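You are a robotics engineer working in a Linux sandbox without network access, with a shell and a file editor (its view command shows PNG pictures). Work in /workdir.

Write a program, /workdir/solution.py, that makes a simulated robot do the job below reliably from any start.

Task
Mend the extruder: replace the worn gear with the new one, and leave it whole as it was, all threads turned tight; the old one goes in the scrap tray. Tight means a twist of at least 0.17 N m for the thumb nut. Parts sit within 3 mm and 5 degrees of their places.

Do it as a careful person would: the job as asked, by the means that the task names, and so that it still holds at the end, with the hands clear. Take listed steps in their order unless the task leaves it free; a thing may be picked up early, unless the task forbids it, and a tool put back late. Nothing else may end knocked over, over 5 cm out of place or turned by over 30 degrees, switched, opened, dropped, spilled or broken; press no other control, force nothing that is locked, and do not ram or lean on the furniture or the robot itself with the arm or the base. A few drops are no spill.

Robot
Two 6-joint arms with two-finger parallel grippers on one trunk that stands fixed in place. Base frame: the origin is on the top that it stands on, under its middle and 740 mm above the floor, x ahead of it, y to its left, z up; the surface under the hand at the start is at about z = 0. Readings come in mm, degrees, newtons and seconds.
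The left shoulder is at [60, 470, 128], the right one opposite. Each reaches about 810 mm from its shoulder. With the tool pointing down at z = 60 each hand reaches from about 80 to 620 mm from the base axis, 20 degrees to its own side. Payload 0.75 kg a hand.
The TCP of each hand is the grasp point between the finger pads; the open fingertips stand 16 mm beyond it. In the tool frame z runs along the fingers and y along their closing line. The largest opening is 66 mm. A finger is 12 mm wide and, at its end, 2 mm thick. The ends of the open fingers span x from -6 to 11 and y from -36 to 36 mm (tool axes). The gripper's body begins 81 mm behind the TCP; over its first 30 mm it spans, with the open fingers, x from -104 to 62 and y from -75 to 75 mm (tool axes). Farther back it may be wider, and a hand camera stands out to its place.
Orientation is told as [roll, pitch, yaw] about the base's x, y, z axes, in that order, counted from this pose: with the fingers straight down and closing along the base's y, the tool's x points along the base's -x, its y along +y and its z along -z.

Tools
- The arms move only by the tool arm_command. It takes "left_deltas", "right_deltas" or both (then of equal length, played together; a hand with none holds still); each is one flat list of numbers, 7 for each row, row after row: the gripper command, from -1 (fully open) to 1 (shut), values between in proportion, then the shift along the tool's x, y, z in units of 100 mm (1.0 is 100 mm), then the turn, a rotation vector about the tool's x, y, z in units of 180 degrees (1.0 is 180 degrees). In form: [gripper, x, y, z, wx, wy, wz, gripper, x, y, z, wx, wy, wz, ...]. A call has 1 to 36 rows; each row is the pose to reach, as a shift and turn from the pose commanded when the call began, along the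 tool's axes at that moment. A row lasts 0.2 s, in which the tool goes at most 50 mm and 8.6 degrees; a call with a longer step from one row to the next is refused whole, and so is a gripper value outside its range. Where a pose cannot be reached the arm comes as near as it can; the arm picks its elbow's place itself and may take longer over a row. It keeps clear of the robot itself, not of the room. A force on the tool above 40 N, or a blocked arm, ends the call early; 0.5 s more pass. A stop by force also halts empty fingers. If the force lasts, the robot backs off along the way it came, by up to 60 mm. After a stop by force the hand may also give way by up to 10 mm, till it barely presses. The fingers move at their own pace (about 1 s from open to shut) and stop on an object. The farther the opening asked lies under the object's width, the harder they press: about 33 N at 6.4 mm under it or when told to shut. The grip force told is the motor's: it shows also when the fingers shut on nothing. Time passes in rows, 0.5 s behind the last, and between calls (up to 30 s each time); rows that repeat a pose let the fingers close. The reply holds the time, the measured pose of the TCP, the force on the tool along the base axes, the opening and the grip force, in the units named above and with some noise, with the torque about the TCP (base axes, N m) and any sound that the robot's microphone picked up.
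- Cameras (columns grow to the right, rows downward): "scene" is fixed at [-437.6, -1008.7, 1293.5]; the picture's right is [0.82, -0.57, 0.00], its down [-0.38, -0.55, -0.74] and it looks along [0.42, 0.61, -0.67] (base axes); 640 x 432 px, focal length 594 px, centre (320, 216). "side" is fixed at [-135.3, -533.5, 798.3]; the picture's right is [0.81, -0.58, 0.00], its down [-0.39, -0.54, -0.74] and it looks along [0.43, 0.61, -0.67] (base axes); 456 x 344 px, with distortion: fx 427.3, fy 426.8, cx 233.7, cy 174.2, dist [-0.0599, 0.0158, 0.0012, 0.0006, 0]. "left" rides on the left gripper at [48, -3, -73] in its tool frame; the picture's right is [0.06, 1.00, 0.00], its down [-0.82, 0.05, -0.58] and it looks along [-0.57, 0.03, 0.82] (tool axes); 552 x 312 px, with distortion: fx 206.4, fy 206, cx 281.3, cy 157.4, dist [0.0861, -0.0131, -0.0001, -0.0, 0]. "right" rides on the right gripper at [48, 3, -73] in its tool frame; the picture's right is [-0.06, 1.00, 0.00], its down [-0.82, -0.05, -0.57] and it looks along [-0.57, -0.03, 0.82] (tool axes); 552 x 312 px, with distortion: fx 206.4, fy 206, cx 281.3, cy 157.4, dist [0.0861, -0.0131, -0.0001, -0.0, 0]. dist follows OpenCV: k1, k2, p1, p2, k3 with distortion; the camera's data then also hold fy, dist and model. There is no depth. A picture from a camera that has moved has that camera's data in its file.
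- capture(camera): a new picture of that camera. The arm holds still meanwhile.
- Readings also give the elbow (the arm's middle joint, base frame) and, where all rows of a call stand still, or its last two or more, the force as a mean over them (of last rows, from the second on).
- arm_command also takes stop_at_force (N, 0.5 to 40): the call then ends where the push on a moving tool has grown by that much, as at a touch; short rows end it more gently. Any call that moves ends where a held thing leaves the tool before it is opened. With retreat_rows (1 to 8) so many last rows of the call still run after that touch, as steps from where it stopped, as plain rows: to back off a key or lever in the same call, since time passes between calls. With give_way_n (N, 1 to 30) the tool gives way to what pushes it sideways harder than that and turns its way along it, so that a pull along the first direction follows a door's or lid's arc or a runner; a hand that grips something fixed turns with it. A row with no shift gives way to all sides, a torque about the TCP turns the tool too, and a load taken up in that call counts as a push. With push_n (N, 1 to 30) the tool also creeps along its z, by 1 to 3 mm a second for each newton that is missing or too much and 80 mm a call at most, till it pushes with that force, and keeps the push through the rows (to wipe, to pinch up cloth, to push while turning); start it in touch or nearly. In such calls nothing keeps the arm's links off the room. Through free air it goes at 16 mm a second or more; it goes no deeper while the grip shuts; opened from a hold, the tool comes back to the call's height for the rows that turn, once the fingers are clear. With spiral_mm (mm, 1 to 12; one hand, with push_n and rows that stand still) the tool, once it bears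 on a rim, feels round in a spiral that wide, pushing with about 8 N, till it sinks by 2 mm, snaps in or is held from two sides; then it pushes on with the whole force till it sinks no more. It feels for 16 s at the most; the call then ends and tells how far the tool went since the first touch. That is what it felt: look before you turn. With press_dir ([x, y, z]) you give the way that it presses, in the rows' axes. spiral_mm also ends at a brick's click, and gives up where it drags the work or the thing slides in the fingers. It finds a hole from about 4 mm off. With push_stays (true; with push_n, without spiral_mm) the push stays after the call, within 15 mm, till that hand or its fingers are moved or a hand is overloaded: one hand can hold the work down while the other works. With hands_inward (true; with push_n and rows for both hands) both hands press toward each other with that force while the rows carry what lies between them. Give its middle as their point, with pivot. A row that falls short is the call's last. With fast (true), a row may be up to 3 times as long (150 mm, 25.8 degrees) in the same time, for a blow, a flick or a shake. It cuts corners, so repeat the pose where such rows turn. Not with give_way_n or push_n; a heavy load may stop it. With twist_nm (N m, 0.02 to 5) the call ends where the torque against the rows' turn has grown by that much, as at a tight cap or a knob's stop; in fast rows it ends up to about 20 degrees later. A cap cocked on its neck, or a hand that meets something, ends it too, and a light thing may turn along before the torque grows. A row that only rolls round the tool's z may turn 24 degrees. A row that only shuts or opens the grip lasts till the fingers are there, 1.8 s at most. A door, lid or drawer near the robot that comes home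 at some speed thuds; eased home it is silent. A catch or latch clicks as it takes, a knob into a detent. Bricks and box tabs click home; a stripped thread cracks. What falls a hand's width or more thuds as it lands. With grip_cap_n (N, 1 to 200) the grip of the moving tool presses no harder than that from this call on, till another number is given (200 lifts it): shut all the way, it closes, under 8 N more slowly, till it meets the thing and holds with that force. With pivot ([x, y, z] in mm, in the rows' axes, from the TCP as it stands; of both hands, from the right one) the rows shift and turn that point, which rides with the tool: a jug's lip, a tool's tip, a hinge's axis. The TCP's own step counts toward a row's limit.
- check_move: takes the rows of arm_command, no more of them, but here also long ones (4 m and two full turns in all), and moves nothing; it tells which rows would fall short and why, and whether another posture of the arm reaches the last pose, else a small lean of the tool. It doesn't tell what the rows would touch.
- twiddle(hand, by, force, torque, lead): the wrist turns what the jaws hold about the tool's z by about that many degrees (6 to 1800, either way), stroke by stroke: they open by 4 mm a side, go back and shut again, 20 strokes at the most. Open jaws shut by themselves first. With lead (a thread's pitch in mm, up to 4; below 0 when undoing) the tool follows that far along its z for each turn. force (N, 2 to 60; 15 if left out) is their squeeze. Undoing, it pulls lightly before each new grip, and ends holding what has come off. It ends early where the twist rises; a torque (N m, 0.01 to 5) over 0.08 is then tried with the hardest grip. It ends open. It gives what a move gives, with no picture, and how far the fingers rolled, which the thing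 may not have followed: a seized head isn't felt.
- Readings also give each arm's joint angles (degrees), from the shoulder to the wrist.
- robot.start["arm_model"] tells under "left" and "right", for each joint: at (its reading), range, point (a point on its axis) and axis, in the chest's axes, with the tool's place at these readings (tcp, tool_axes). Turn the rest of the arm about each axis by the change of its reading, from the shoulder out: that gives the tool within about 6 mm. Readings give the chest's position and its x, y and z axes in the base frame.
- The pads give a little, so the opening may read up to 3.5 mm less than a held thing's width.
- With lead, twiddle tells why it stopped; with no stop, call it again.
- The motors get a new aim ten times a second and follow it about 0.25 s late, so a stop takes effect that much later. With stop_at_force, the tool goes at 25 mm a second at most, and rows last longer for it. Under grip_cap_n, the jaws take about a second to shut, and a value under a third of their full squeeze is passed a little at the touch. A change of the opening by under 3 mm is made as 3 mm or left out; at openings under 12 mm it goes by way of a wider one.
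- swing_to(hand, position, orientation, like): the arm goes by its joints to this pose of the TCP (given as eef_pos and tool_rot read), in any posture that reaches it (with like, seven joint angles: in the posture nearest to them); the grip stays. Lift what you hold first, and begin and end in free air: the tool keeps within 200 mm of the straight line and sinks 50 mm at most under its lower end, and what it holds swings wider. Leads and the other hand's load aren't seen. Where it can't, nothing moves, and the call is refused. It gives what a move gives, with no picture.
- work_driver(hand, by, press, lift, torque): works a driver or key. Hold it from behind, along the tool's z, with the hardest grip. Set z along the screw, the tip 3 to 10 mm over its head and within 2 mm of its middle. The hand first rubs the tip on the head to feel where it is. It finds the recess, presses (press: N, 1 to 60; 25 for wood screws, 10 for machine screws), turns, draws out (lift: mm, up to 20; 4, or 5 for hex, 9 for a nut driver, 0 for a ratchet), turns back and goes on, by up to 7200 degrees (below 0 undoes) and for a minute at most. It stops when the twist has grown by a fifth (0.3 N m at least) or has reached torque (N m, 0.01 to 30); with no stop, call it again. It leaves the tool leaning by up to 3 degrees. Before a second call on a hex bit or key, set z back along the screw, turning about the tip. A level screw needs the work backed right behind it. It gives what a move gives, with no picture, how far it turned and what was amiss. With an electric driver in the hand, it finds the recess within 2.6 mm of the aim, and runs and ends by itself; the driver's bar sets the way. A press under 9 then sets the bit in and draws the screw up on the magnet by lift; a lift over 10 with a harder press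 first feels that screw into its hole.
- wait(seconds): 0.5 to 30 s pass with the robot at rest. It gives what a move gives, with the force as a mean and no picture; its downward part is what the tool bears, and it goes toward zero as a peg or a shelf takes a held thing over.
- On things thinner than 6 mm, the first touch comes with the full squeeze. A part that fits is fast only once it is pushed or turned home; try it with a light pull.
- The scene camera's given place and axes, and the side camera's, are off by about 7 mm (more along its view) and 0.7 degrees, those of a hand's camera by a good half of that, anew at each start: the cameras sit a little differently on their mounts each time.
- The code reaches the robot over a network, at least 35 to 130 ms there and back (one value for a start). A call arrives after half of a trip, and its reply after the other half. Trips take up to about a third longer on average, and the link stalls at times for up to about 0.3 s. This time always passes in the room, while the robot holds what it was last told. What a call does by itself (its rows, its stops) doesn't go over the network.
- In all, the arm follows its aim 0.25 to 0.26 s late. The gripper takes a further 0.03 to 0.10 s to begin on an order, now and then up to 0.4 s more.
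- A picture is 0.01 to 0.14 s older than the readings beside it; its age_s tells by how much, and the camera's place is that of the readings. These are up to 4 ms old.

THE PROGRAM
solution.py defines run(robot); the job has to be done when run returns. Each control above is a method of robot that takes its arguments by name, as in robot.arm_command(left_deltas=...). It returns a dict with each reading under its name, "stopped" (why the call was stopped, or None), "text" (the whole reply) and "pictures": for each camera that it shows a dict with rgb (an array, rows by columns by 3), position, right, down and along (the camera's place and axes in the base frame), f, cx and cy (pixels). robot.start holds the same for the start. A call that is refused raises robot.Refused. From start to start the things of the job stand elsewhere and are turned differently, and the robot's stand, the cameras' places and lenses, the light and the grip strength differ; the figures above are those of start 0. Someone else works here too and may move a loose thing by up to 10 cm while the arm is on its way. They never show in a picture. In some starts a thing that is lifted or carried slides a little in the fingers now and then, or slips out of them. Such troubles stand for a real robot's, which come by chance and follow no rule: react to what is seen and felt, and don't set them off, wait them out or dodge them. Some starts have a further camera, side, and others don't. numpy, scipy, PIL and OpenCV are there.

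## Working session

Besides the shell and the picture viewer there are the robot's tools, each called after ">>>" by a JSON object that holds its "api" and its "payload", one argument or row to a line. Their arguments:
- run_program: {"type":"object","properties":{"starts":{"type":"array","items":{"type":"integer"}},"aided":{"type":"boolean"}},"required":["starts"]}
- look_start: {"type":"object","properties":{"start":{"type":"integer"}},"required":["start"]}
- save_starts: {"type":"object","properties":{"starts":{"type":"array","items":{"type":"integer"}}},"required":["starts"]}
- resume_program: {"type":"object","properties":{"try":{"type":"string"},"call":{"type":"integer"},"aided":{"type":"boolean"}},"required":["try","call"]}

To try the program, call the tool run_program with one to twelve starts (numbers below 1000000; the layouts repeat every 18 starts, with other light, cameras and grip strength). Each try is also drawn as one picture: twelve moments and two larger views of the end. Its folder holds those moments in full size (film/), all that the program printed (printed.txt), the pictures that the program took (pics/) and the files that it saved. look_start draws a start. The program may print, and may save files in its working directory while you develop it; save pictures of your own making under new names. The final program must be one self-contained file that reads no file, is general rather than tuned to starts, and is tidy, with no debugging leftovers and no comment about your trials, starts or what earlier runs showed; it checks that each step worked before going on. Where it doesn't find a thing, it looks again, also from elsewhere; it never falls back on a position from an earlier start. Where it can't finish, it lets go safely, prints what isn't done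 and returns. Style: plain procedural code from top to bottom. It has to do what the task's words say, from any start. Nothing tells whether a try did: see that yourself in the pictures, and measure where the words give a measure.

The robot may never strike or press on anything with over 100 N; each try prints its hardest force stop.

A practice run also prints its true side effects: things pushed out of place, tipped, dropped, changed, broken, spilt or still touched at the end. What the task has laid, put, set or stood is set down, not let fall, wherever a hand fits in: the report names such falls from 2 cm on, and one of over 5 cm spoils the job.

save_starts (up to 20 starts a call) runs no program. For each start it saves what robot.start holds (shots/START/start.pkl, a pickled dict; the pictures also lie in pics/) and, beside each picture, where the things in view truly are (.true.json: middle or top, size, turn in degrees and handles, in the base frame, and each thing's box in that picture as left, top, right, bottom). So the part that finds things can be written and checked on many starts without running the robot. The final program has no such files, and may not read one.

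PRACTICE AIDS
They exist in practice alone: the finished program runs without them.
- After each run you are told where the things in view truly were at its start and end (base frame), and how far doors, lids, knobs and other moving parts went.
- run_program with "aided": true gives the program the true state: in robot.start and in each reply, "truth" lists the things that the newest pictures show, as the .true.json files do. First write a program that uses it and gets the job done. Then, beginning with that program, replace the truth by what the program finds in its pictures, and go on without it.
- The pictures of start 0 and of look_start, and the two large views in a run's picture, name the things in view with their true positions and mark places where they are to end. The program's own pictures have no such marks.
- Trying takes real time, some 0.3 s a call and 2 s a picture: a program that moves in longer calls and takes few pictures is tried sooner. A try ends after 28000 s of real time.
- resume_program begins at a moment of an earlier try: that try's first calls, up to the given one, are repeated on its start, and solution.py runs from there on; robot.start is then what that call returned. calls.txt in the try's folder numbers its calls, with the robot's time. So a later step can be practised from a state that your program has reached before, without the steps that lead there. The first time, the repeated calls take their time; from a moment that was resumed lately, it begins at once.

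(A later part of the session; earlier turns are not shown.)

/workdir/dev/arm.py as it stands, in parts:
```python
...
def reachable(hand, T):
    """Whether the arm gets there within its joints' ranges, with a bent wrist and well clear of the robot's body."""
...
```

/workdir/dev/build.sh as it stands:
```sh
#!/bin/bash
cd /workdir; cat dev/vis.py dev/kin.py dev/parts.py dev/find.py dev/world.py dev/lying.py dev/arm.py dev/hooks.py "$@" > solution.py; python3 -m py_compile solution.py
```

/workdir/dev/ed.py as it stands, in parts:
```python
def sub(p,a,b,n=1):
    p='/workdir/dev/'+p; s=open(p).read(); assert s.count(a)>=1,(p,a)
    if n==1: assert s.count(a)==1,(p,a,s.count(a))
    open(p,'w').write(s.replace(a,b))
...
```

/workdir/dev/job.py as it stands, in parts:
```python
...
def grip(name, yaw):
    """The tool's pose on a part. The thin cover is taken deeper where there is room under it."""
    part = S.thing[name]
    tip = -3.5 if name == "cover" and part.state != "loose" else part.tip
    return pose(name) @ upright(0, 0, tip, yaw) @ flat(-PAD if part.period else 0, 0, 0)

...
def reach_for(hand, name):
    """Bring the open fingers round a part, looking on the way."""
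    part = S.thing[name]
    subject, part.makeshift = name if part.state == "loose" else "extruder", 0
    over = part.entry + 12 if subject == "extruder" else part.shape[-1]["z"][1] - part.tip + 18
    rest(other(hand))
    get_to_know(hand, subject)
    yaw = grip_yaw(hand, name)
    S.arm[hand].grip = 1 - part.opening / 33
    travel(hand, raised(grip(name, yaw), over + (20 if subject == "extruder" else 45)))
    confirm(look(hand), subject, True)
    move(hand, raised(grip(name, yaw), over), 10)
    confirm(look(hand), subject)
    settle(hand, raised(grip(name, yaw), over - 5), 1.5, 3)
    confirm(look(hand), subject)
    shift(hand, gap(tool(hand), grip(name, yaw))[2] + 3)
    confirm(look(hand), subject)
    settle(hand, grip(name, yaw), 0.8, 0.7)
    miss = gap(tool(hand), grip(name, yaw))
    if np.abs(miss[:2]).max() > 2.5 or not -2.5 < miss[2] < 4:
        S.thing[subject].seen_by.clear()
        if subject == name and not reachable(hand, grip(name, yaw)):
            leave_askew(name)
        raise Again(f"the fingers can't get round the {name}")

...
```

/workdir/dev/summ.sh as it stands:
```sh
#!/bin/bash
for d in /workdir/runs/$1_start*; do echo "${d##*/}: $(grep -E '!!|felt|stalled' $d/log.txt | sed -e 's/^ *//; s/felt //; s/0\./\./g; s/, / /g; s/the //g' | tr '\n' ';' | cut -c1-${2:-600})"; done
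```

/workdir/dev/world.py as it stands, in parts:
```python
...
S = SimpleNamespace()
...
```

```bash
cd /workdir/dev; grep -E "from|check" ../runs/042_start77/log.txt | cut -c1-170 | sed 's/left hand would fall short//'; grep -n "def turn_of" -A3 vis.py kin.py
```

```text
   check left [40.  96.  17.8] : row 5, 6, 7, 8 (row 5: the arm would meet the robot's body; short by 20.0 mm and 0.0 degrees; no clear posture 
from 157 (40, 96) -118 False
   check left [40.  96.  17.8] : row 5, 6, 7, 8 (row 5: the arm would meet the robot's body; short by 14.0 mm and 0.0 degrees; no clear posture 
from 157 (40, 96) 60 False
from 157 (40, 96) 150 True
from 157 (200, 250) -118 True
from 157 (200, 250) 60 True
from 157 (200, 250) 150 True
from 157 (300, 50) -118 True
from 157 (300, 50) 60 True
from 157 (300, 50) 150 True
   check left [40.  96.  17.8] : row 5, 6, 7, 8 (row 5: the arm would meet the robot's body; short by 15.0 mm and 0.0 degrees; no clear posture 
from -149 (40, 96) -118 False
   check left [40.  96.  17.8] : row 5, 6, 7, 8 (row 5: the arm would meet the robot's body; short by 13.0 mm and 0.0 degrees; no clear posture 
from -149 (40, 96) 60 False
from -149 (40, 96) 150 True
from -149 (200, 250) -118 True
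from -149 (200, 250) 60 True
from -149 (200, 250) 150 True
from -149 (300, 50) -118 True
from -149 (300, 50) 60 True
from -149 (300, 50) 150 True
   check left [40.  96.  17.8] : row 5, 6, 7, 8 (row 5: the arm would meet the robot's body; short by 13.0 mm and 0.0 degrees; no clear posture 
from 0 (40, 96) -118 False
   check left [40.  96.  17.8] : row 5, 6, 7, 8 (row 5: the arm would meet the robot's body; short by 16.0 mm and 0.0 degrees; no clear posture 
from 0 (40, 96) 60 False
from 0 (40, 96) 150 True
from 0 (200, 250) -118 True
from 0 (200, 250) 60 True
from 0 (200, 250) 150 True
from 0 (300, 50) -118 True
from 0 (300, 50) 60 True
from 0 (300, 50) 150 True
vis.py:26:def turn_of(R):
vis.py-27-    return Rot.from_matrix(R[:3, :3]).as_rotvec(degrees=True)
vis.py-28-
vis.py-29-def flat(x, y, z, yaw=0.0):
```

```bash
cd /workdir/dev; python3 - <<'EOF'
from ed import *
sub('job.py','if subject == name and not reachable(hand, grip(name, yaw)):','if subject == name and "out of reach" in S.now["text"]:')
EOF
python3 final.py; ./build.sh dev/job.py
```

```text
unused [] dups []
long []
1889 lines
```

>>> {"api": "run_program", "payload": {
  "starts": [77,85,88,89,90,91,92,93,94,95,96,97]
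}}

```text
start 77: the program ran to its end; ended at 1141 s after 843 calls; force stops 0; side effects: none; picture: runs/043_start77/film.png
truly, at the start (base frame, mm): extruder middle [263.0, 50.0, 50.0], turned -132.0 degrees; new gear middle [278.0, 418.0, 15.0], turned -90.0 degrees; idler lever middle [231.0, 33.0, 73.0], turned -132.0 degrees; extruder cover middle [270.0, 58.0, 83.0], turned -132.0 degrees; thumb nut middle [307.0, 99.0, 93.0], turned -132.0 degrees; thumb nut middle [246.0, 8.0, 92.0], turned -132.0 degrees; feed knob middle [279.0, 68.0, 99.0], turned -132.0 degrees; worn gear middle [258.0, 45.0, 68.0], turned -132.0 degrees; extruder tray top [283.0, -227.0, 4.0], turned -75.0 degrees; scrap tray middle [283.0, -227.0, 8.0], turned -75.0 degrees; extruder leaflet middle [526.0, 47.0, 133.0], turned -87.0 degrees; extruder spares tray middle [278.0, 418.0, 8.0], turned -90.0 degrees
truly, at the end (base frame, mm): extruder middle [262.0, 51.0, 50.0], turned -133.0 degrees; new gear middle [257.0, 45.0, 68.0], turned 157.0 degrees; idler lever middle [230.0, 34.0, 73.0], turned -133.0 degrees; extruder cover middle [269.0, 58.0, 83.0], turned -133.0 degrees; thumb nut middle [306.0, 99.0, 92.0], turned -149.0 degrees; thumb nut middle [245.0, 9.0, 92.0], turned -17.0 degrees; feed knob middle [279.0, 69.0, 99.0], turned -132.0 degrees; worn gear middle [281.0, -227.0, 15.0], turned -180.0 degrees; extruder tray top [283.0, -227.0, 4.0], turned -75.0 degrees; extruder spares tray middle [278.0, 418.0, 8.0], turned -90.0 degrees; scrap tray middle [283.0, -227.0, 8.0], turned -75.0 degrees; extruder leaflet middle [526.0, 47.0, 133.0], turned -87.0 degrees

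start 85: the program ran to its end; ended at 1141 s after 839 calls; force stops 0; side effects: none; picture: runs/043_start85/film.png
truly, at the start (base frame, mm): extruder middle [322.0, 142.0, 50.0], turned -122.0 degrees; new gear middle [309.0, 405.0, 15.0], turned -112.0 degrees; idler lever middle [294.0, 120.0, 73.0], turned -122.0 degrees; extruder cover middle [328.0, 151.0, 83.0], turned -122.0 degrees; thumb nut middle [358.0, 198.0, 93.0], turned -122.0 degrees; thumb nut middle [313.0, 98.0, 92.0], turned -122.0 degrees; feed knob middle [336.0, 163.0, 99.0], turned -122.0 degrees; worn gear middle [319.0, 136.0, 68.0], turned -122.0 degrees; extruder tray top [221.0, -150.0, 4.0], turned -91.0 degrees; extruder spares tray middle [309.0, 405.0, 8.0], turned -112.0 degrees; extruder leaflet middle [545.0, 170.0, 133.0], turned -87.0 degrees; spool stand leaflet middle [525.0, -815.0, 173.0], turned -90.0 degrees; scrap tray middle [221.0, -150.0, 8.0], turned -91.0 degrees
truly, at the end (base frame, mm): extruder middle [320.0, 144.0, 50.0], turned -121.0 degrees; new gear middle [317.0, 138.0, 68.0], turned 142.0 degrees; idler lever middle [293.0, 122.0, 73.0], turned -121.0 degrees; extruder cover middle [327.0, 153.0, 83.0], turned -121.0 degrees; thumb nut middle [355.0, 200.0, 92.0], turned 128.0 degrees; thumb nut middle [312.0, 100.0, 92.0], turned 22.0 degrees; feed knob middle [333.0, 165.0, 99.0], turned -121.0 degrees; worn gear middle [223.0, -150.0, 15.0], turned -152.0 degrees; extruder tray top [221.0, -150.0, 4.0], turned -91.0 degrees; extruder spares tray middle [309.0, 405.0, 8.0], turned -112.0 degrees; scrap tray middle [221.0, -150.0, 8.0], turned -91.0 degrees; extruder leaflet middle [545.0, 170.0, 133.0], turned -87.0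 degrees

start 88: the program ran to its end; ended at 1133 s after 798 calls; force stops 0; side effects: none; picture: runs/043_start88/film.png
truly, at the start (base frame, mm): extruder middle [209.0, 209.0, 50.0], turned -85.0 degrees; new gear middle [409.0, 466.0, 15.0], turned -92.0 degrees; idler lever middle [199.0, 175.0, 73.0], turned -85.0 degrees; extruder cover middle [208.0, 220.0, 83.0], turned -85.0 degrees; thumb nut middle [203.0, 275.0, 93.0], turned -85.0 degrees; thumb nut middle [228.0, 168.0, 92.0], turned -85.0 degrees; feed knob middle [207.0, 234.0, 99.0], turned -85.0 degrees; worn gear middle [209.0, 202.0, 68.0], turned -85.0 degrees; extruder tray top [258.0, -94.0, 4.0], turned -68.0 degrees; extruder spares tray middle [409.0, 466.0, 8.0], turned -92.0 degrees; spool stand leaflet middle [525.0, -815.0, 173.0], turned -90.0 degrees; extruder leaflet middle [515.0, 63.0, 133.0], turned -92.0 degrees; scrap tray middle [258.0, -94.0, 8.0], turned -68.0 degrees
truly, at the end (base frame, mm): extruder middle [209.0, 209.0, 50.0], turned -85.0 degrees; new gear middle [209.0, 202.0, 68.0], turned 178.0 degrees; idler lever middle [200.0, 174.0, 73.0], turned -85.0 degrees; extruder cover middle [208.0, 220.0, 83.0], turned -85.0 degrees; thumb nut middle [203.0, 275.0, 92.0], turned -44.0 degrees; thumb nut middle [228.0, 168.0, 92.0], turned 76.0 degrees; feed knob middle [207.0, 234.0, 99.0], turned -86.0 degrees; worn gear middle [256.0, -97.0, 15.0], turned -165.0 degrees; extruder tray top [258.0, -94.0, 4.0], turned -68.0 degrees; extruder spares tray middle [409.0, 466.0, 8.0], turned -92.0 degrees; scrap tray middle [258.0, -94.0, 8.0], turned -68.0 degrees; extruder leaflet middle [515.0, 63.0, 133.0], turned -92.0 degrees

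start 89: the program ran to its end; ended at 1187 s after 885 calls; force stops 0; side effects: none; picture: runs/043_start89/film.png
truly, at the start (base frame, mm): extruder middle [302.0, 88.0, 50.0], turned -155.0 degrees; new gear middle [386.0, 397.0, 15.0], turned -121.0 degrees; idler lever middle [267.0, 85.0, 73.0], turned -155.0 degrees; extruder cover middle [312.0, 93.0, 83.0], turned -155.0 degrees; thumb nut middle [362.0, 116.0, 93.0], turned -155.0 degrees; thumb nut middle [271.0, 56.0, 92.0], turned -155.0 degrees; feed knob middle [325.0, 99.0, 99.0], turned -155.0 degrees; worn gear middle [296.0, 85.0, 68.0], turned -155.0 degrees; extruder tray top [280.0, -179.0, 4.0], turned -116.0 degrees; extruder leaflet middle [552.0, 44.0, 133.0], turned -95.0 degrees; scrap tray middle [280.0, -179.0, 8.0], turned -116.0 degrees; extruder spares tray middle [386.0, 397.0, 8.0], turned -121.0 degrees
truly, at the end (base frame, mm): extruder middle [298.0, 93.0, 50.0], turned -157.0 degrees; new gear middle [292.0, 90.0, 68.0], turned -85.0 degrees; idler lever middle [263.0, 90.0, 73.0], turned -157.0 degrees; extruder cover middle [309.0, 97.0, 83.0], turned -157.0 degrees; thumb nut middle [359.0, 119.0, 92.0], turned 169.0 degrees; thumb nut middle [266.0, 62.0, 92.0], turned -105.0 degrees; feed knob middle [321.0, 103.0, 99.0], turned -52.0 degrees; worn gear middle [282.0, -181.0, 15.0], turned -62.0 degrees; extruder tray top [280.0, -179.0, 4.0], turned -116.0 degrees; scrap tray middle [280.0, -179.0, 8.0], turned -116.0 degrees; extruder spares tray middle [386.0, 397.0, 8.0], turned -121.0 degrees; extruder leaflet middle [552.0, 44.0, 133.0], turned -95.0 degrees

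start 90: the program ran to its end; ended at 1151 s after 803 calls; force stops 0; side effects: none; picture: runs/043_start90/film.png
truly, at the start (base frame, mm): extruder middle [242.0, 126.0, 50.0], turned -50.0 degrees; new gear middle [309.0, 370.0, 15.0], turned -112.0 degrees; idler lever middle [254.0, 93.0, 73.0], turned -50.0 degrees; extruder cover middle [235.0, 135.0, 83.0], turned -50.0 degrees; thumb nut middle [200.0, 177.0, 93.0], turned -50.0 degrees; thumb nut middle [281.0, 104.0, 92.0], turned -50.0 degrees; feed knob middle [226.0, 146.0, 99.0], turned -50.0 degrees; worn gear middle [246.0, 121.0, 68.0], turned -50.0 degrees; extruder tray top [404.0, -216.0, 4.0], turned -99.0 degrees; extruder spares tray middle [309.0, 370.0, 8.0], turned -112.0 degrees; extruder leaflet middle [579.0, 142.0, 133.0], turned -95.0 degrees; scrap tray middle [404.0, -216.0, 8.0], turned -99.0 degrees
truly, at the end (base frame, mm): extruder middle [242.0, 129.0, 50.0], turned -49.0 degrees; new gear middle [246.0, 123.0, 68.0], turned -146.0 degrees; idler lever middle [254.0, 95.0, 73.0], turned -49.0 degrees; extruder cover middle [235.0, 136.0, 83.0], turned -49.0 degrees; thumb nut middle [199.0, 179.0, 92.0], turned -160.0 degrees; thumb nut middle [282.0, 107.0, 92.0], turned -43.0 degrees; feed knob middle [226.0, 147.0, 99.0], turned -49.0 degrees; worn gear middle [405.0, -220.0, 15.0], turned 119.0 degrees; extruder tray top [404.0, -216.0, 4.0], turned -99.0 degrees; extruder spares tray middle [309.0, 370.0, 8.0], turned -112.0 degrees; scrap tray middle [404.0, -216.0, 8.0], turned -99.0 degrees; extruder leaflet middle [579.0, 142.0, 133.0], turned -95.0 degrees

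start 91: the program ran to its end; ended at 897 s after 588 calls; force stops 0; side effects: none; picture: runs/043_start91/film.png
truly, at the start (base frame, mm): extruder middle [205.0, 118.0, 50.0], turned -139.0 degrees; new gear middle [329.0, 481.0, 15.0], turned -115.0 degrees; idler lever middle [172.0, 105.0, 73.0], turned -139.0 degrees; extruder cover middle [213.0, 126.0, 83.0], turned -139.0 degrees; thumb nut middle [254.0, 162.0, 93.0], turned -139.0 degrees; thumb nut middle [184.0, 79.0, 92.0], turned -139.0 degrees; feed knob middle [223.0, 135.0, 99.0], turned -139.0 degrees; worn gear middle [199.0, 114.0, 68.0], turned -139.0 degrees; extruder tray top [292.0, -132.0, 4.0], turned -75.0 degrees; extruder leaflet middle [531.0, 39.0, 133.0], turned -93.0 degrees; scrap tray middle [292.0, -132.0, 8.0], turned -75.0 degrees; extruder spares tray middle [329.0, 481.0, 8.0], turned -115.0 degrees
truly, at the end (base frame, mm): extruder middle [204.0, 119.0, 50.0], turned -138.0 degrees; new gear middle [200.0, 114.0, 68.0], turned 102.0 degrees; idler lever middle [172.0, 106.0, 73.0], turned -138.0 degrees; extruder cover middle [186.0, 386.0, 3.0], turned 44.0 degrees; thumb nut middle [314.0, 255.0, 7.0], turned -76.0 degrees; thumb nut middle [304.0, 43.0, 7.0], turned -105.0 degrees; feed knob middle [140.0, 242.0, 9.0], turned 105.0 degrees; worn gear middle [289.0, -131.0, 15.0], turned -89.0 degrees; extruder tray top [292.0, -132.0, 4.0], turned -75.0 degrees; extruder spares tray middle [338.0, 493.0, 8.0], turned -121.0 degrees; scrap tray middle [292.0, -132.0, 8.0], turned -75.0 degrees; extruder leaflet middle [531.0, 39.0, 133.0], turned -93.0 degrees
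Stopped because the cover can't be taken from above. Not done: fit the cover, fit the nut A, fit the nut B, fit the knob

start 92: the program ran to its end; ended at 1279 s after 914 calls; force stops 0; side effects: none; picture: runs/043_start92/film.png
truly, at the start (base frame, mm): extruder middle [359.0, 84.0, 50.0], turned -85.0 degrees; new gear middle [266.0, 398.0, 15.0], turned -112.0 degrees; idler lever middle [351.0, 50.0, 73.0], turned -85.0 degrees; extruder cover middle [358.0, 95.0, 83.0], turned -85.0 degrees; thumb nut middle [353.0, 150.0, 93.0], turned -85.0 degrees; thumb nut middle [379.0, 44.0, 92.0], turned -85.0 degrees; feed knob middle [357.0, 109.0, 99.0], turned -85.0 degrees; worn gear middle [360.0, 77.0, 68.0], turned -85.0 degrees; extruder tray top [271.0, -186.0, 4.0], turned -55.0 degrees; scrap tray middle [271.0, -186.0, 8.0], turned -55.0 degrees; extruder spares tray middle [266.0, 398.0, 8.0], turned -112.0 degrees; extruder leaflet middle [610.0, 79.0, 133.0], turned -87.0 degrees
truly, at the end (base frame, mm): extruder middle [361.0, 82.0, 50.0], turned -87.0 degrees; new gear middle [362.0, 75.0, 68.0], turned 177.0 degrees; idler lever middle [352.0, 48.0, 73.0], turned -87.0 degrees; extruder cover middle [361.0, 93.0, 83.0], turned -87.0 degrees; thumb nut middle [357.0, 148.0, 92.0], turned -44.0 degrees; thumb nut middle [379.0, 41.0, 92.0], turned 172.0 degrees; feed knob middle [360.0, 107.0, 99.0], turned -88.0 degrees; worn gear middle [272.0, -187.0, 15.0], turned -134.0 degrees; extruder tray top [271.0, -186.0, 4.0], turned -55.0 degrees; extruder spares tray middle [266.0, 398.0, 8.0], turned -112.0 degrees; scrap tray middle [271.0, -186.0, 8.0], turned -55.0 degrees

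start 93: the program ran to its end; ended at 1230 s after 857 calls; force stops 0; side effects: none; picture: runs/043_start93/film.png
truly, at the start (base frame, mm): extruder middle [220.0, 105.0, 50.0], turned -51.0 degrees; new gear middle [391.0, 348.0, 15.0], turned -91.0 degrees; idler lever middle [232.0, 72.0, 73.0], turned -51.0 degrees; extruder cover middle [213.0, 114.0, 83.0], turned -51.0 degrees; thumb nut middle [179.0, 156.0, 93.0], turned -51.0 degrees; thumb nut middle [259.0, 83.0, 92.0], turned -51.0 degrees; feed knob middle [205.0, 125.0, 99.0], turned -51.0 degrees; worn gear middle [225.0, 100.0, 68.0], turned -51.0 degrees; extruder tray top [249.0, -209.0, 4.0], turned -64.0 degrees; extruder leaflet middle [510.0, -35.0, 133.0], turned -91.0 degrees; extruder spares tray middle [391.0, 348.0, 8.0], turned -91.0 degrees; scrap tray middle [249.0, -209.0, 8.0], turned -64.0 degrees
truly, at the end (base frame, mm): extruder middle [222.0, 111.0, 50.0], turned -47.0 degrees; new gear middle [227.0, 106.0, 68.0], turned -118.0 degrees; idler lever middle [236.0, 78.0, 73.0], turned -47.0 degrees; extruder cover middle [216.0, 119.0, 83.0], turned -47.0 degrees; thumb nut middle [178.0, 159.0, 92.0], turned -148.0 degrees; thumb nut middle [263.0, 91.0, 92.0], turned -28.0 degrees; feed knob middle [205.0, 129.0, 99.0], turned -47.0 degrees; worn gear middle [248.0, -210.0, 15.0], turned -142.0 degrees; extruder tray top [249.0, -209.0, 4.0], turned -64.0 degrees; scrap tray middle [249.0, -209.0, 8.0], turned -64.0 degrees; extruder spares tray middle [391.0, 348.0, 8.0], turned -91.0 degrees; extruder leaflet middle [510.0, -35.0, 133.0], turned -91.0 degrees

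start 94: the program ran to its end; ended at 1265 s after 884 calls; force stops 0; side effects: none; picture: runs/043_start94/film.png
truly, at the start (base frame, mm): extruder middle [310.0, 64.0, 50.0], turned -103.0 degrees; new gear middle [292.0, 386.0, 15.0], turned -89.0 degrees; idler lever middle [291.0, 35.0, 73.0], turned -103.0 degrees; extruder cover middle [313.0, 75.0, 83.0], turned -103.0 degrees; thumb nut middle [325.0, 129.0, 93.0], turned -103.0 degrees; thumb nut middle [317.0, 20.0, 92.0], turned -103.0 degrees; feed knob middle [316.0, 89.0, 99.0], turned -103.0 degrees; worn gear middle [309.0, 58.0, 68.0], turned -103.0 degrees; extruder tray top [434.0, -207.0, 4.0], turned -65.0 degrees; scrap tray middle [434.0, -207.0, 8.0], turned -65.0 degrees; extruder leaflet middle [605.0, 193.0, 133.0], turned -91.0 degrees; extruder spares tray middle [292.0, 386.0, 8.0], turned -89.0 degrees
truly, at the end (base frame, mm): extruder middle [310.0, 63.0, 50.0], turned -105.0 degrees; new gear middle [308.0, 57.0, 68.0], turned -176.0 degrees; idler lever middle [290.0, 35.0, 73.0], turned -105.0 degrees; extruder cover middle [313.0, 73.0, 83.0], turned -105.0 degrees; thumb nut middle [327.0, 127.0, 92.0], turned -91.0 degrees; thumb nut middle [314.0, 19.0, 92.0], turned 2.0 degrees; feed knob middle [316.0, 88.0, 99.0], turned -106.0 degrees; worn gear middle [432.0, -210.0, 15.0], turned -136.0 degrees; extruder tray top [434.0, -207.0, 4.0], turned -65.0 degrees; extruder spares tray middle [292.0, 386.0, 8.0], turned -89.0 degrees; scrap tray middle [434.0, -207.0, 8.0], turned -65.0 degrees; extruder leaflet middle [605.0, 193.0, 133.0], turned -91.0 degrees

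start 95: the program ran to its end; ended at 1227 s after 862 calls; force stops 0; side effects: none; picture: runs/043_start95/film.png
truly, at the start (base frame, mm): extruder middle [263.0, 50.0, 50.0], turned -132.0 degrees; new gear middle [278.0, 418.0, 15.0], turned -90.0 degrees; idler lever middle [231.0, 33.0, 73.0], turned -132.0 degrees; extruder cover middle [270.0, 58.0, 83.0], turned -132.0 degrees; thumb nut middle [307.0, 99.0, 93.0], turned -132.0 degrees; thumb nut middle [246.0, 8.0, 92.0], turned -132.0 degrees; feed knob middle [279.0, 69.0, 99.0], turned -132.0 degrees; worn gear middle [258.0, 45.0, 68.0], turned -132.0 degrees; extruder tray top [283.0, -226.0, 4.0], turned -75.0 degrees; extruder leaflet middle [526.0, 47.0, 133.0], turned -87.0 degrees; scrap tray middle [283.0, -226.0, 8.0], turned -75.0 degrees; extruder spares tray middle [278.0, 418.0, 8.0], turned -90.0 degrees
truly, at the end (base frame, mm): extruder middle [262.0, 48.0, 50.0], turned -135.0 degrees; new gear middle [257.0, 43.0, 68.0], turned 153.0 degrees; idler lever middle [230.0, 33.0, 73.0], turned -135.0 degrees; extruder cover middle [270.0, 55.0, 83.0], turned -135.0 degrees; thumb nut middle [308.0, 95.0, 92.0], turned -145.0 degrees; thumb nut middle [243.0, 7.0, 92.0], turned -1.0 degrees; feed knob middle [279.0, 66.0, 99.0], turned -135.0 degrees; worn gear middle [277.0, -230.0, 15.0], turned -180.0 degrees; extruder tray top [283.0, -226.0, 4.0], turned -75.0 degrees; extruder spares tray middle [278.0, 418.0, 8.0], turned -90.0 degrees; scrap tray middle [283.0, -226.0, 8.0], turned -75.0 degrees; extruder leaflet middle [526.0, 47.0, 133.0], turned -87.0 degrees

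start 96: the program ran to its end; ended at 1090 s after 807 calls; force stops 0; side effects: none; picture: runs/043_start96/film.png
truly, at the start (base frame, mm): extruder middle [305.0, 138.0, 50.0], turned -51.0 degrees; new gear middle [293.0, 402.0, 15.0], turned -88.0 degrees; idler lever middle [316.0, 104.0, 73.0], turned -51.0 degrees; extruder cover middle [298.0, 146.0, 83.0], turned -51.0 degrees; thumb nut middle [264.0, 189.0, 93.0], turned -51.0 degrees; thumb nut middle [344.0, 115.0, 92.0], turned -51.0 degrees; feed knob middle [289.0, 157.0, 99.0], turned -51.0 degrees; worn gear middle [309.0, 132.0, 68.0], turned -51.0 degrees; extruder tray top [303.0, -190.0, 4.0], turned -115.0 degrees; scrap tray middle [303.0, -190.0, 8.0], turned -115.0 degrees; extruder spares tray middle [293.0, 402.0, 8.0], turned -88.0 degrees; extruder leaflet middle [565.0, 146.0, 133.0], turned -94.0 degrees
truly, at the end (base frame, mm): extruder middle [305.0, 138.0, 50.0], turned -51.0 degrees; new gear middle [309.0, 133.0, 68.0], turned -123.0 degrees; idler lever middle [317.0, 104.0, 73.0], turned -51.0 degrees; extruder cover middle [298.0, 146.0, 83.0], turned -51.0 degrees; thumb nut middle [264.0, 190.0, 92.0], turned -179.0 degrees; thumb nut middle [344.0, 115.0, 92.0], turned -135.0 degrees; feed knob middle [289.0, 158.0, 99.0], turned -52.0 degrees; worn gear middle [302.0, -187.0, 15.0], turned -164.0 degrees; extruder tray top [303.0, -190.0, 4.0], turned -115.0 degrees; extruder spares tray middle [293.0, 402.0, 8.0], turned -88.0 degrees; scrap tray middle [303.0, -190.0, 8.0], turned -115.0 degrees; extruder leaflet middle [565.0, 146.0, 133.0], turned -94.0 degrees

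start 97: the program ran to its end; ended at 1173 s after 864 calls; force stops 0; side effects: none; picture: runs/043_start97/film.png
truly, at the start (base frame, mm): extruder middle [269.0, 99.0, 50.0], turned -94.0 degrees; new gear middle [369.0, 438.0, 15.0], turned -120.0 degrees; idler lever middle [255.0, 67.0, 73.0], turned -94.0 degrees; extruder cover middle [270.0, 110.0, 83.0], turned -94.0 degrees; thumb nut middle [274.0, 165.0, 93.0], turned -94.0 degrees; thumb nut middle [282.0, 56.0, 92.0], turned -94.0 degrees; feed knob middle [271.0, 124.0, 99.0], turned -94.0 degrees; worn gear middle [269.0, 93.0, 68.0], turned -94.0 degrees; extruder tray top [162.0, -164.0, 4.0], turned -71.0 degrees; extruder leaflet middle [463.0, 48.0, 133.0], turned -86.0 degrees; scrap tray middle [162.0, -164.0, 8.0], turned -71.0 degrees; extruder spares tray middle [369.0, 438.0, 8.0], turned -120.0 degrees
truly, at the end (base frame, mm): extruder middle [272.0, 98.0, 50.0], turned -95.0 degrees; new gear middle [271.0, 91.0, 68.0], turned 145.0 degrees; idler lever middle [257.0, 66.0, 73.0], turned -95.0 degrees; extruder cover middle [274.0, 108.0, 83.0], turned -95.0 degrees; thumb nut middle [278.0, 164.0, 92.0], turned -60.0 degrees; thumb nut middle [284.0, 55.0, 92.0], turned 33.0 degrees; feed knob middle [274.0, 123.0, 99.0], turned -96.0 degrees; worn gear middle [162.0, -164.0, 15.0], turned 164.0 degrees; extruder tray top [162.0, -164.0, 4.0], turned -71.0 degrees; extruder spares tray middle [369.0, 438.0, 8.0], turned -120.0 degrees; scrap tray middle [162.0, -164.0, 8.0], turned -71.0 degrees; extruder leaflet middle [463.0, 48.0, 133.0], turned -86.0 degrees
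```

```bash
cd /workdir/dev; ./summ.sh 043 900 | sed 's/\[[^]]*\];/./g' | grep '!!'; f=../runs/043_start91/log.txt; grep -E "spot|==|!!|check|makeshift|down|lies" $f | sed -n '11,75p' | cut -c1-135 | sed 's/left hand would fall short//'
```

```text
043_start85: !! nut A is not where it was;..
043_start88: !! cover slipped out of fingers;...
043_start89: ...!! knob is not where it was;
043_start91: !! cover is not where it was;!! cover can't be taken from above;!! fingers didn't shut on cover as they should;!! cover can't be taken from above;!! cover lies where it can't be taken;!! cover can't be taken from above;!! fingers didn't shut on cover as they should;!! cover can't be taken from above;
043_start93: !! worn gear is not where it was;..stalled ...
364.5 l [-23.6 122.1   1.9] F [ 1.  -2.5 -0.5] Mz -0.05 q6 -29 w 22.3 {'stop_at_force': 3} stopped in row 5 (left hand): the force on t
   down [298.   42.2   0.4] 0.39722336931899827
== take_off_nutB 369.1
   spot cover [235.  302.5] wrist 73.74554837731847 clear [30.] cost 208.13567116943625
412.1 l [-147.4 -116.    -0.6] F [ 0.2 -1.3 -0.4] Mz 0.05 q6 74 w 51.1 {'stop_at_force': 3} stopped in row 4 (left hand): the force on 
   down [232.3 300.8   3.2] -0.6039216977679651
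== take_off_cover 415.4
   spot lever [360. 115.] wrist -40.20016388609531 clear [30.] cost 222.69937698115152
460.1 l [-120.   107.7    0.8] F [ 2.3 -2.6 -0.1] Mz 0.01 q6 -40 w 16.8 {'stop_at_force': 3} stopped in row 6 (left hand): the force on
   down [360.3 117.2  -1.5] -1.5694114559253456
== take_off_lever 464.6
   spot worn gear [147.5 -35. ] wrist -9.829892334637464 clear [30.] cost 299.54769919279636
504.9 l [137.3  81.   10.3] F [-0.7  9.4 -0.9] Mz -0.01 q6 -10 w 12.7 {'stop_at_force': 3} stopped in row 5 (left hand): the force on t
   down [147.5 -34.3  -0.8] -0.9149063117368479
552.3 r [ 97.6 243.5  13.9] F [-0.7 -2.9 -0.7] Mz 0.0 q6 56 w 12.7 {'stop_at_force': 3} stopped in row 6 (right hand): the force on the
   down [ 284.1 -131.     3.2] -0.8233153460606024
== scrap_worngear 556.9
== put_on_newgear 629.6
== put_on_lever 692.6
!! the cover is not where it was
== again_700 700.3
   check left [182.2 370.6  16.6] : row 4, 5, 6, 7, 8 (row 4: the arm would meet the robot's body; short by 8
   check left [177.  367.5  16.6] : row 4, 5, 6, 7, 8 (row 4: the arm would meet the robot's body; short by 8
!! the cover can't be taken from above
== again_707 707.0
   makeshift left (50, 0, 3, 36) lean 19.999999999999996 slant 20.015735949237364
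!! the fingers didn't shut on the cover as they should
== again_727 727.0
   lies 0.821001126865099 [179.4 376.3  -0.5] tilt 0.13102466857486558
   check left [182.  377.7  16.6] : row 4, 5, 6, 7, 8 (row 4: the arm would meet the robot's body; short by 1
   check left [177.2 374.   16.6] : row 4, 5, 6, 7, 8 (row 4: the arm would meet the robot's body; short by 1
!! the cover can't be taken from above
== again_761 761.1
!! the cover lies where it can't be taken
== again_780 780.0
   lies 0.7758705004133206 [179.3 377.   -1.1] tilt 4.96351226307682
   check left [181.8 378.1  16.6] : row 4, 5, 6, 7, 8 (row 4: the arm would meet the robot's body; short by 1
   check left [177.  374.5  16.6] : row 4, 5, 6, 7, 8 (row 4: the arm would meet the robot's body; short by 1
!! the cover can't be taken from above
== again_808 808.8
   makeshift left (50, 0, 3, 36) lean 19.999999999999996 slant 20.015735949237364
!! the fingers didn't shut on the cover as they should
== again_847 847.0
   lies 0.8461945277785368 [180.3 385.4  -0.4] tilt 0.8575674774457119
   check left [182.8 387.2  16.6] : row 4, 5, 6, 7, 8 (row 4: the arm would meet the robot's body; short by 1
   check left [178.4 383.1  16.6] : row 4, 5, 6, 7, 8 (row 4: the arm would meet the robot's body; short by 1
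!! the cover can't be taken from above
== again_880 880.2
== clear_hands_ 897.3
```

View /workdir/runs/043_start91/film.png

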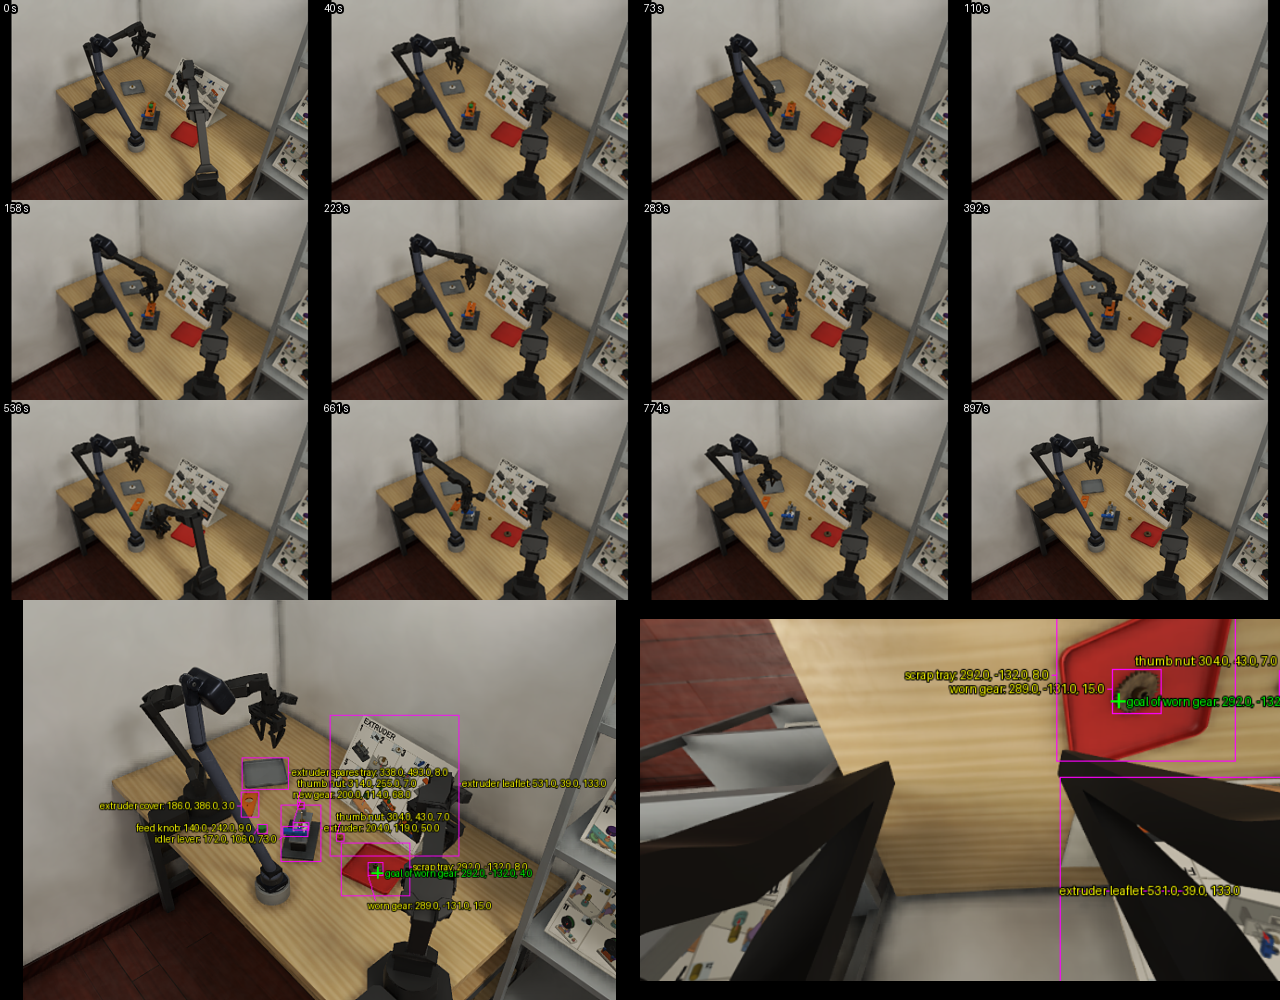

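```bash
cd /workdir; wc -l dev/*.py | tail -30; grep -n "" runs/043_start91/log.txt | awk -F: '{print}' | sed -n '1,2000p' | grep -n -i -E "cover|askew|miss|width|reach" | tail -80
```

```text
     8 dev/t41.py
     7 dev/t42.py
     6 dev/t43.py
    10 dev/t44.py
     7 dev/t45.py
    13 dev/t46.py
     6 dev/t47.py
    10 dev/t5.py
     5 dev/t6.py
    25 dev/t7.py
    19 dev/t8.py
    20 dev/t9.py
   328 dev/vis.py
   243 dev/world.py
    28 dev/x1.py
    26 dev/x10.py
    28 dev/x11.py
     4 dev/x12.py
    14 dev/x13.py
    21 dev/x14.py
    10 dev/x15.py
    69 dev/x2.py
    28 dev/x3.py
    65 dev/x4.py
    41 dev/x5.py
     5 dev/x6.py
     8 dev/x7.py
    36 dev/x8.py
    37 dev/x9.py
  3301 total
2:2:2.1 r [349.6 -40.8 217.7] F [ 0.1  0.4 -1. ] Mz 0.04 q6 56 w 65.9   ['right hand out of reach, approached as far as the arm can: row 1 (row 1: the arm is stretched; short by 8.0 mm and 0.0 degrees)']
310:310:  v51 cover ok good 0.98 n 193 sur 1.0 d [ 0.3 -0.  -0.4 -0.2 -0.2  0.5]
312:312:   spot cover [235.  302.5] wrist 73.74554837731847 clear [30.] cost 208.13567116943625
315:315:  v52 cover ok good 0.99 n 207 sur 1.0 d [ 0.2 -0.  -0.3  0.1 -0.2  0.5]
324:324:  v53 cover ok good 0.97 n 139 sur 0.9 d [ 0.5 -0.3 -0.7  0.   0.1 -0. ]
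325:325:== take_off_cover 415.4
592:592:  v95 cover ok good 0.99 n 118 sur 0.9 d [ 0.4  0.5 -0.3  0.   0.   0.1]
594:594:  v96 cover NO good 0.00 n 0 sur 0.0 d [-0.  0. -0.  0.  0.  0.]
595:595:  v96 cover NO good 0.00 n 0 sur 0.1 d [-0.1  0.3 -0.   0.   0.   0.1]
596:596:!! the cover is not where it was
601:601:  v97 cover ok good 1.00 n 82 sur 0.2 d [-0.8 -0.5 -0.1  0.   0.   0.4]
602:602:  v97 cover ok good 0.81 n 68 sur 0.2 d [ 0.9  0.5 -0.  -0.  -0.   0.4]
603:603:  v97 cover NO good 0.00 n 0 sur 0.0 d [ 0. -0.  0.  0.  0.  0.]
604:604:  v97 cover NO good 0.00 n 0 sur 0.0 d [-0.  0. -0.  0.  0.  0.]
605:605:  v97 cover NO good 0.43 n 15 sur 0.5 d [-4.1 -0.4  0.  -0.  -0.   0.5]
606:606:  v97 cover NO good 0.48 n 14 sur 0.3 d [-2.6  0.4 -0.   0.   0.   0.6]
607:607:  v97 cover ok good 1.00 n 82 sur 0.2 d [-0.8 -0.5 -0.1  0.   0.   0.4]
608:608:   check left [182.2 370.6  16.6] left hand would fall short: row 4, 5, 6, 7, 8 (row 4: the arm would meet the robot's body; short by 8.0 mm and 1.0 degrees; no clear posture reaches t
609:609:   check left [177.  367.5  16.6] left hand would fall short: row 4, 5, 6, 7, 8 (row 4: the arm would meet the robot's body; short by 8.0 mm and 7.0 degrees; no clear posture reaches t
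610:610:!! the cover can't be taken from above
624:624:   miss [-2.7  5.8 -3.9  1.   0.5  0.4]
629:629:!! the fingers didn't shut on the cover as they should
637:637:  v101 cover NO good 0.16 n 7 sur 0.6 d [-0.  -0.  -4.9  1.4  0.2 -0. ]
657:657:  v104 cover ok good 1.00 n 42 sur 0.1 d [-0.1 -0.5  0.   0.   0.  -0.2]
658:658:   check left [182.  377.7  16.6] left hand would fall short: row 4, 5, 6, 7, 8 (row 4: the arm would meet the robot's body; short by 14.0 mm and 12.0 degrees; no clear posture reaches
659:659:   check left [177.2 374.   16.6] left hand would fall short: row 4, 5, 6, 7, 8 (row 4: the arm would meet the robot's body; short by 14.0 mm and 6.0 degrees; no clear posture reaches 
660:660:!! the cover can't be taken from above
665:665:!! the cover lies where it can't be taken
672:672:  v105 cover NO good 0.26 n 6 sur 0.5 d [-0.   0.  10.4 -0.  -0.6  0.1]
692:692:  v108 cover ok good 0.97 n 85 sur 0.3 d [-0.2 -0.6  0.1 -0.  -0.   0.2]
693:693:   check left [181.8 378.1  16.6] left hand would fall short: row 4, 5, 6, 7, 8 (row 4: the arm would meet the robot's body; short by 15.0 mm and 13.0 degrees; no clear posture reaches
694:694:   check left [177.  374.5  16.6] left hand would fall short: row 4, 5, 6, 7, 8 (row 4: the arm would meet the robot's body; short by 18.0 mm and 6.0 degrees; no clear posture reaches 
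695:695:!! the cover can't be taken from above
712:712:   miss [-3.3  2.  -4.2  0.4  0.7  0. ]
717:717:!! the fingers didn't shut on the cover as they should
725:725:  v112 cover NO good 0.26 n 6 sur 0.5 d [-0.   0.  10.4 -0.  -0.5  0.1]
744:744:  v115 cover ok good 1.00 n 46 sur 0.2 d [ 0.1 -0.4  0.1 -0.   0.  -0.1]
745:745:   check left [182.8 387.2  16.6] left hand would fall short: row 4, 5, 6, 7, 8 (row 4: the arm would meet the robot's body; short by 19.0 mm and 17.0 degrees; no clear posture reaches
746:746:   check left [178.4 383.1  16.6] left hand would fall short: row 4, 5, 6, 7, 8 (row 4: the arm would meet the robot's body; short by 18.0 mm and 7.0 degrees; no clear posture reaches 
747:747:!! the cover can't be taken from above
```

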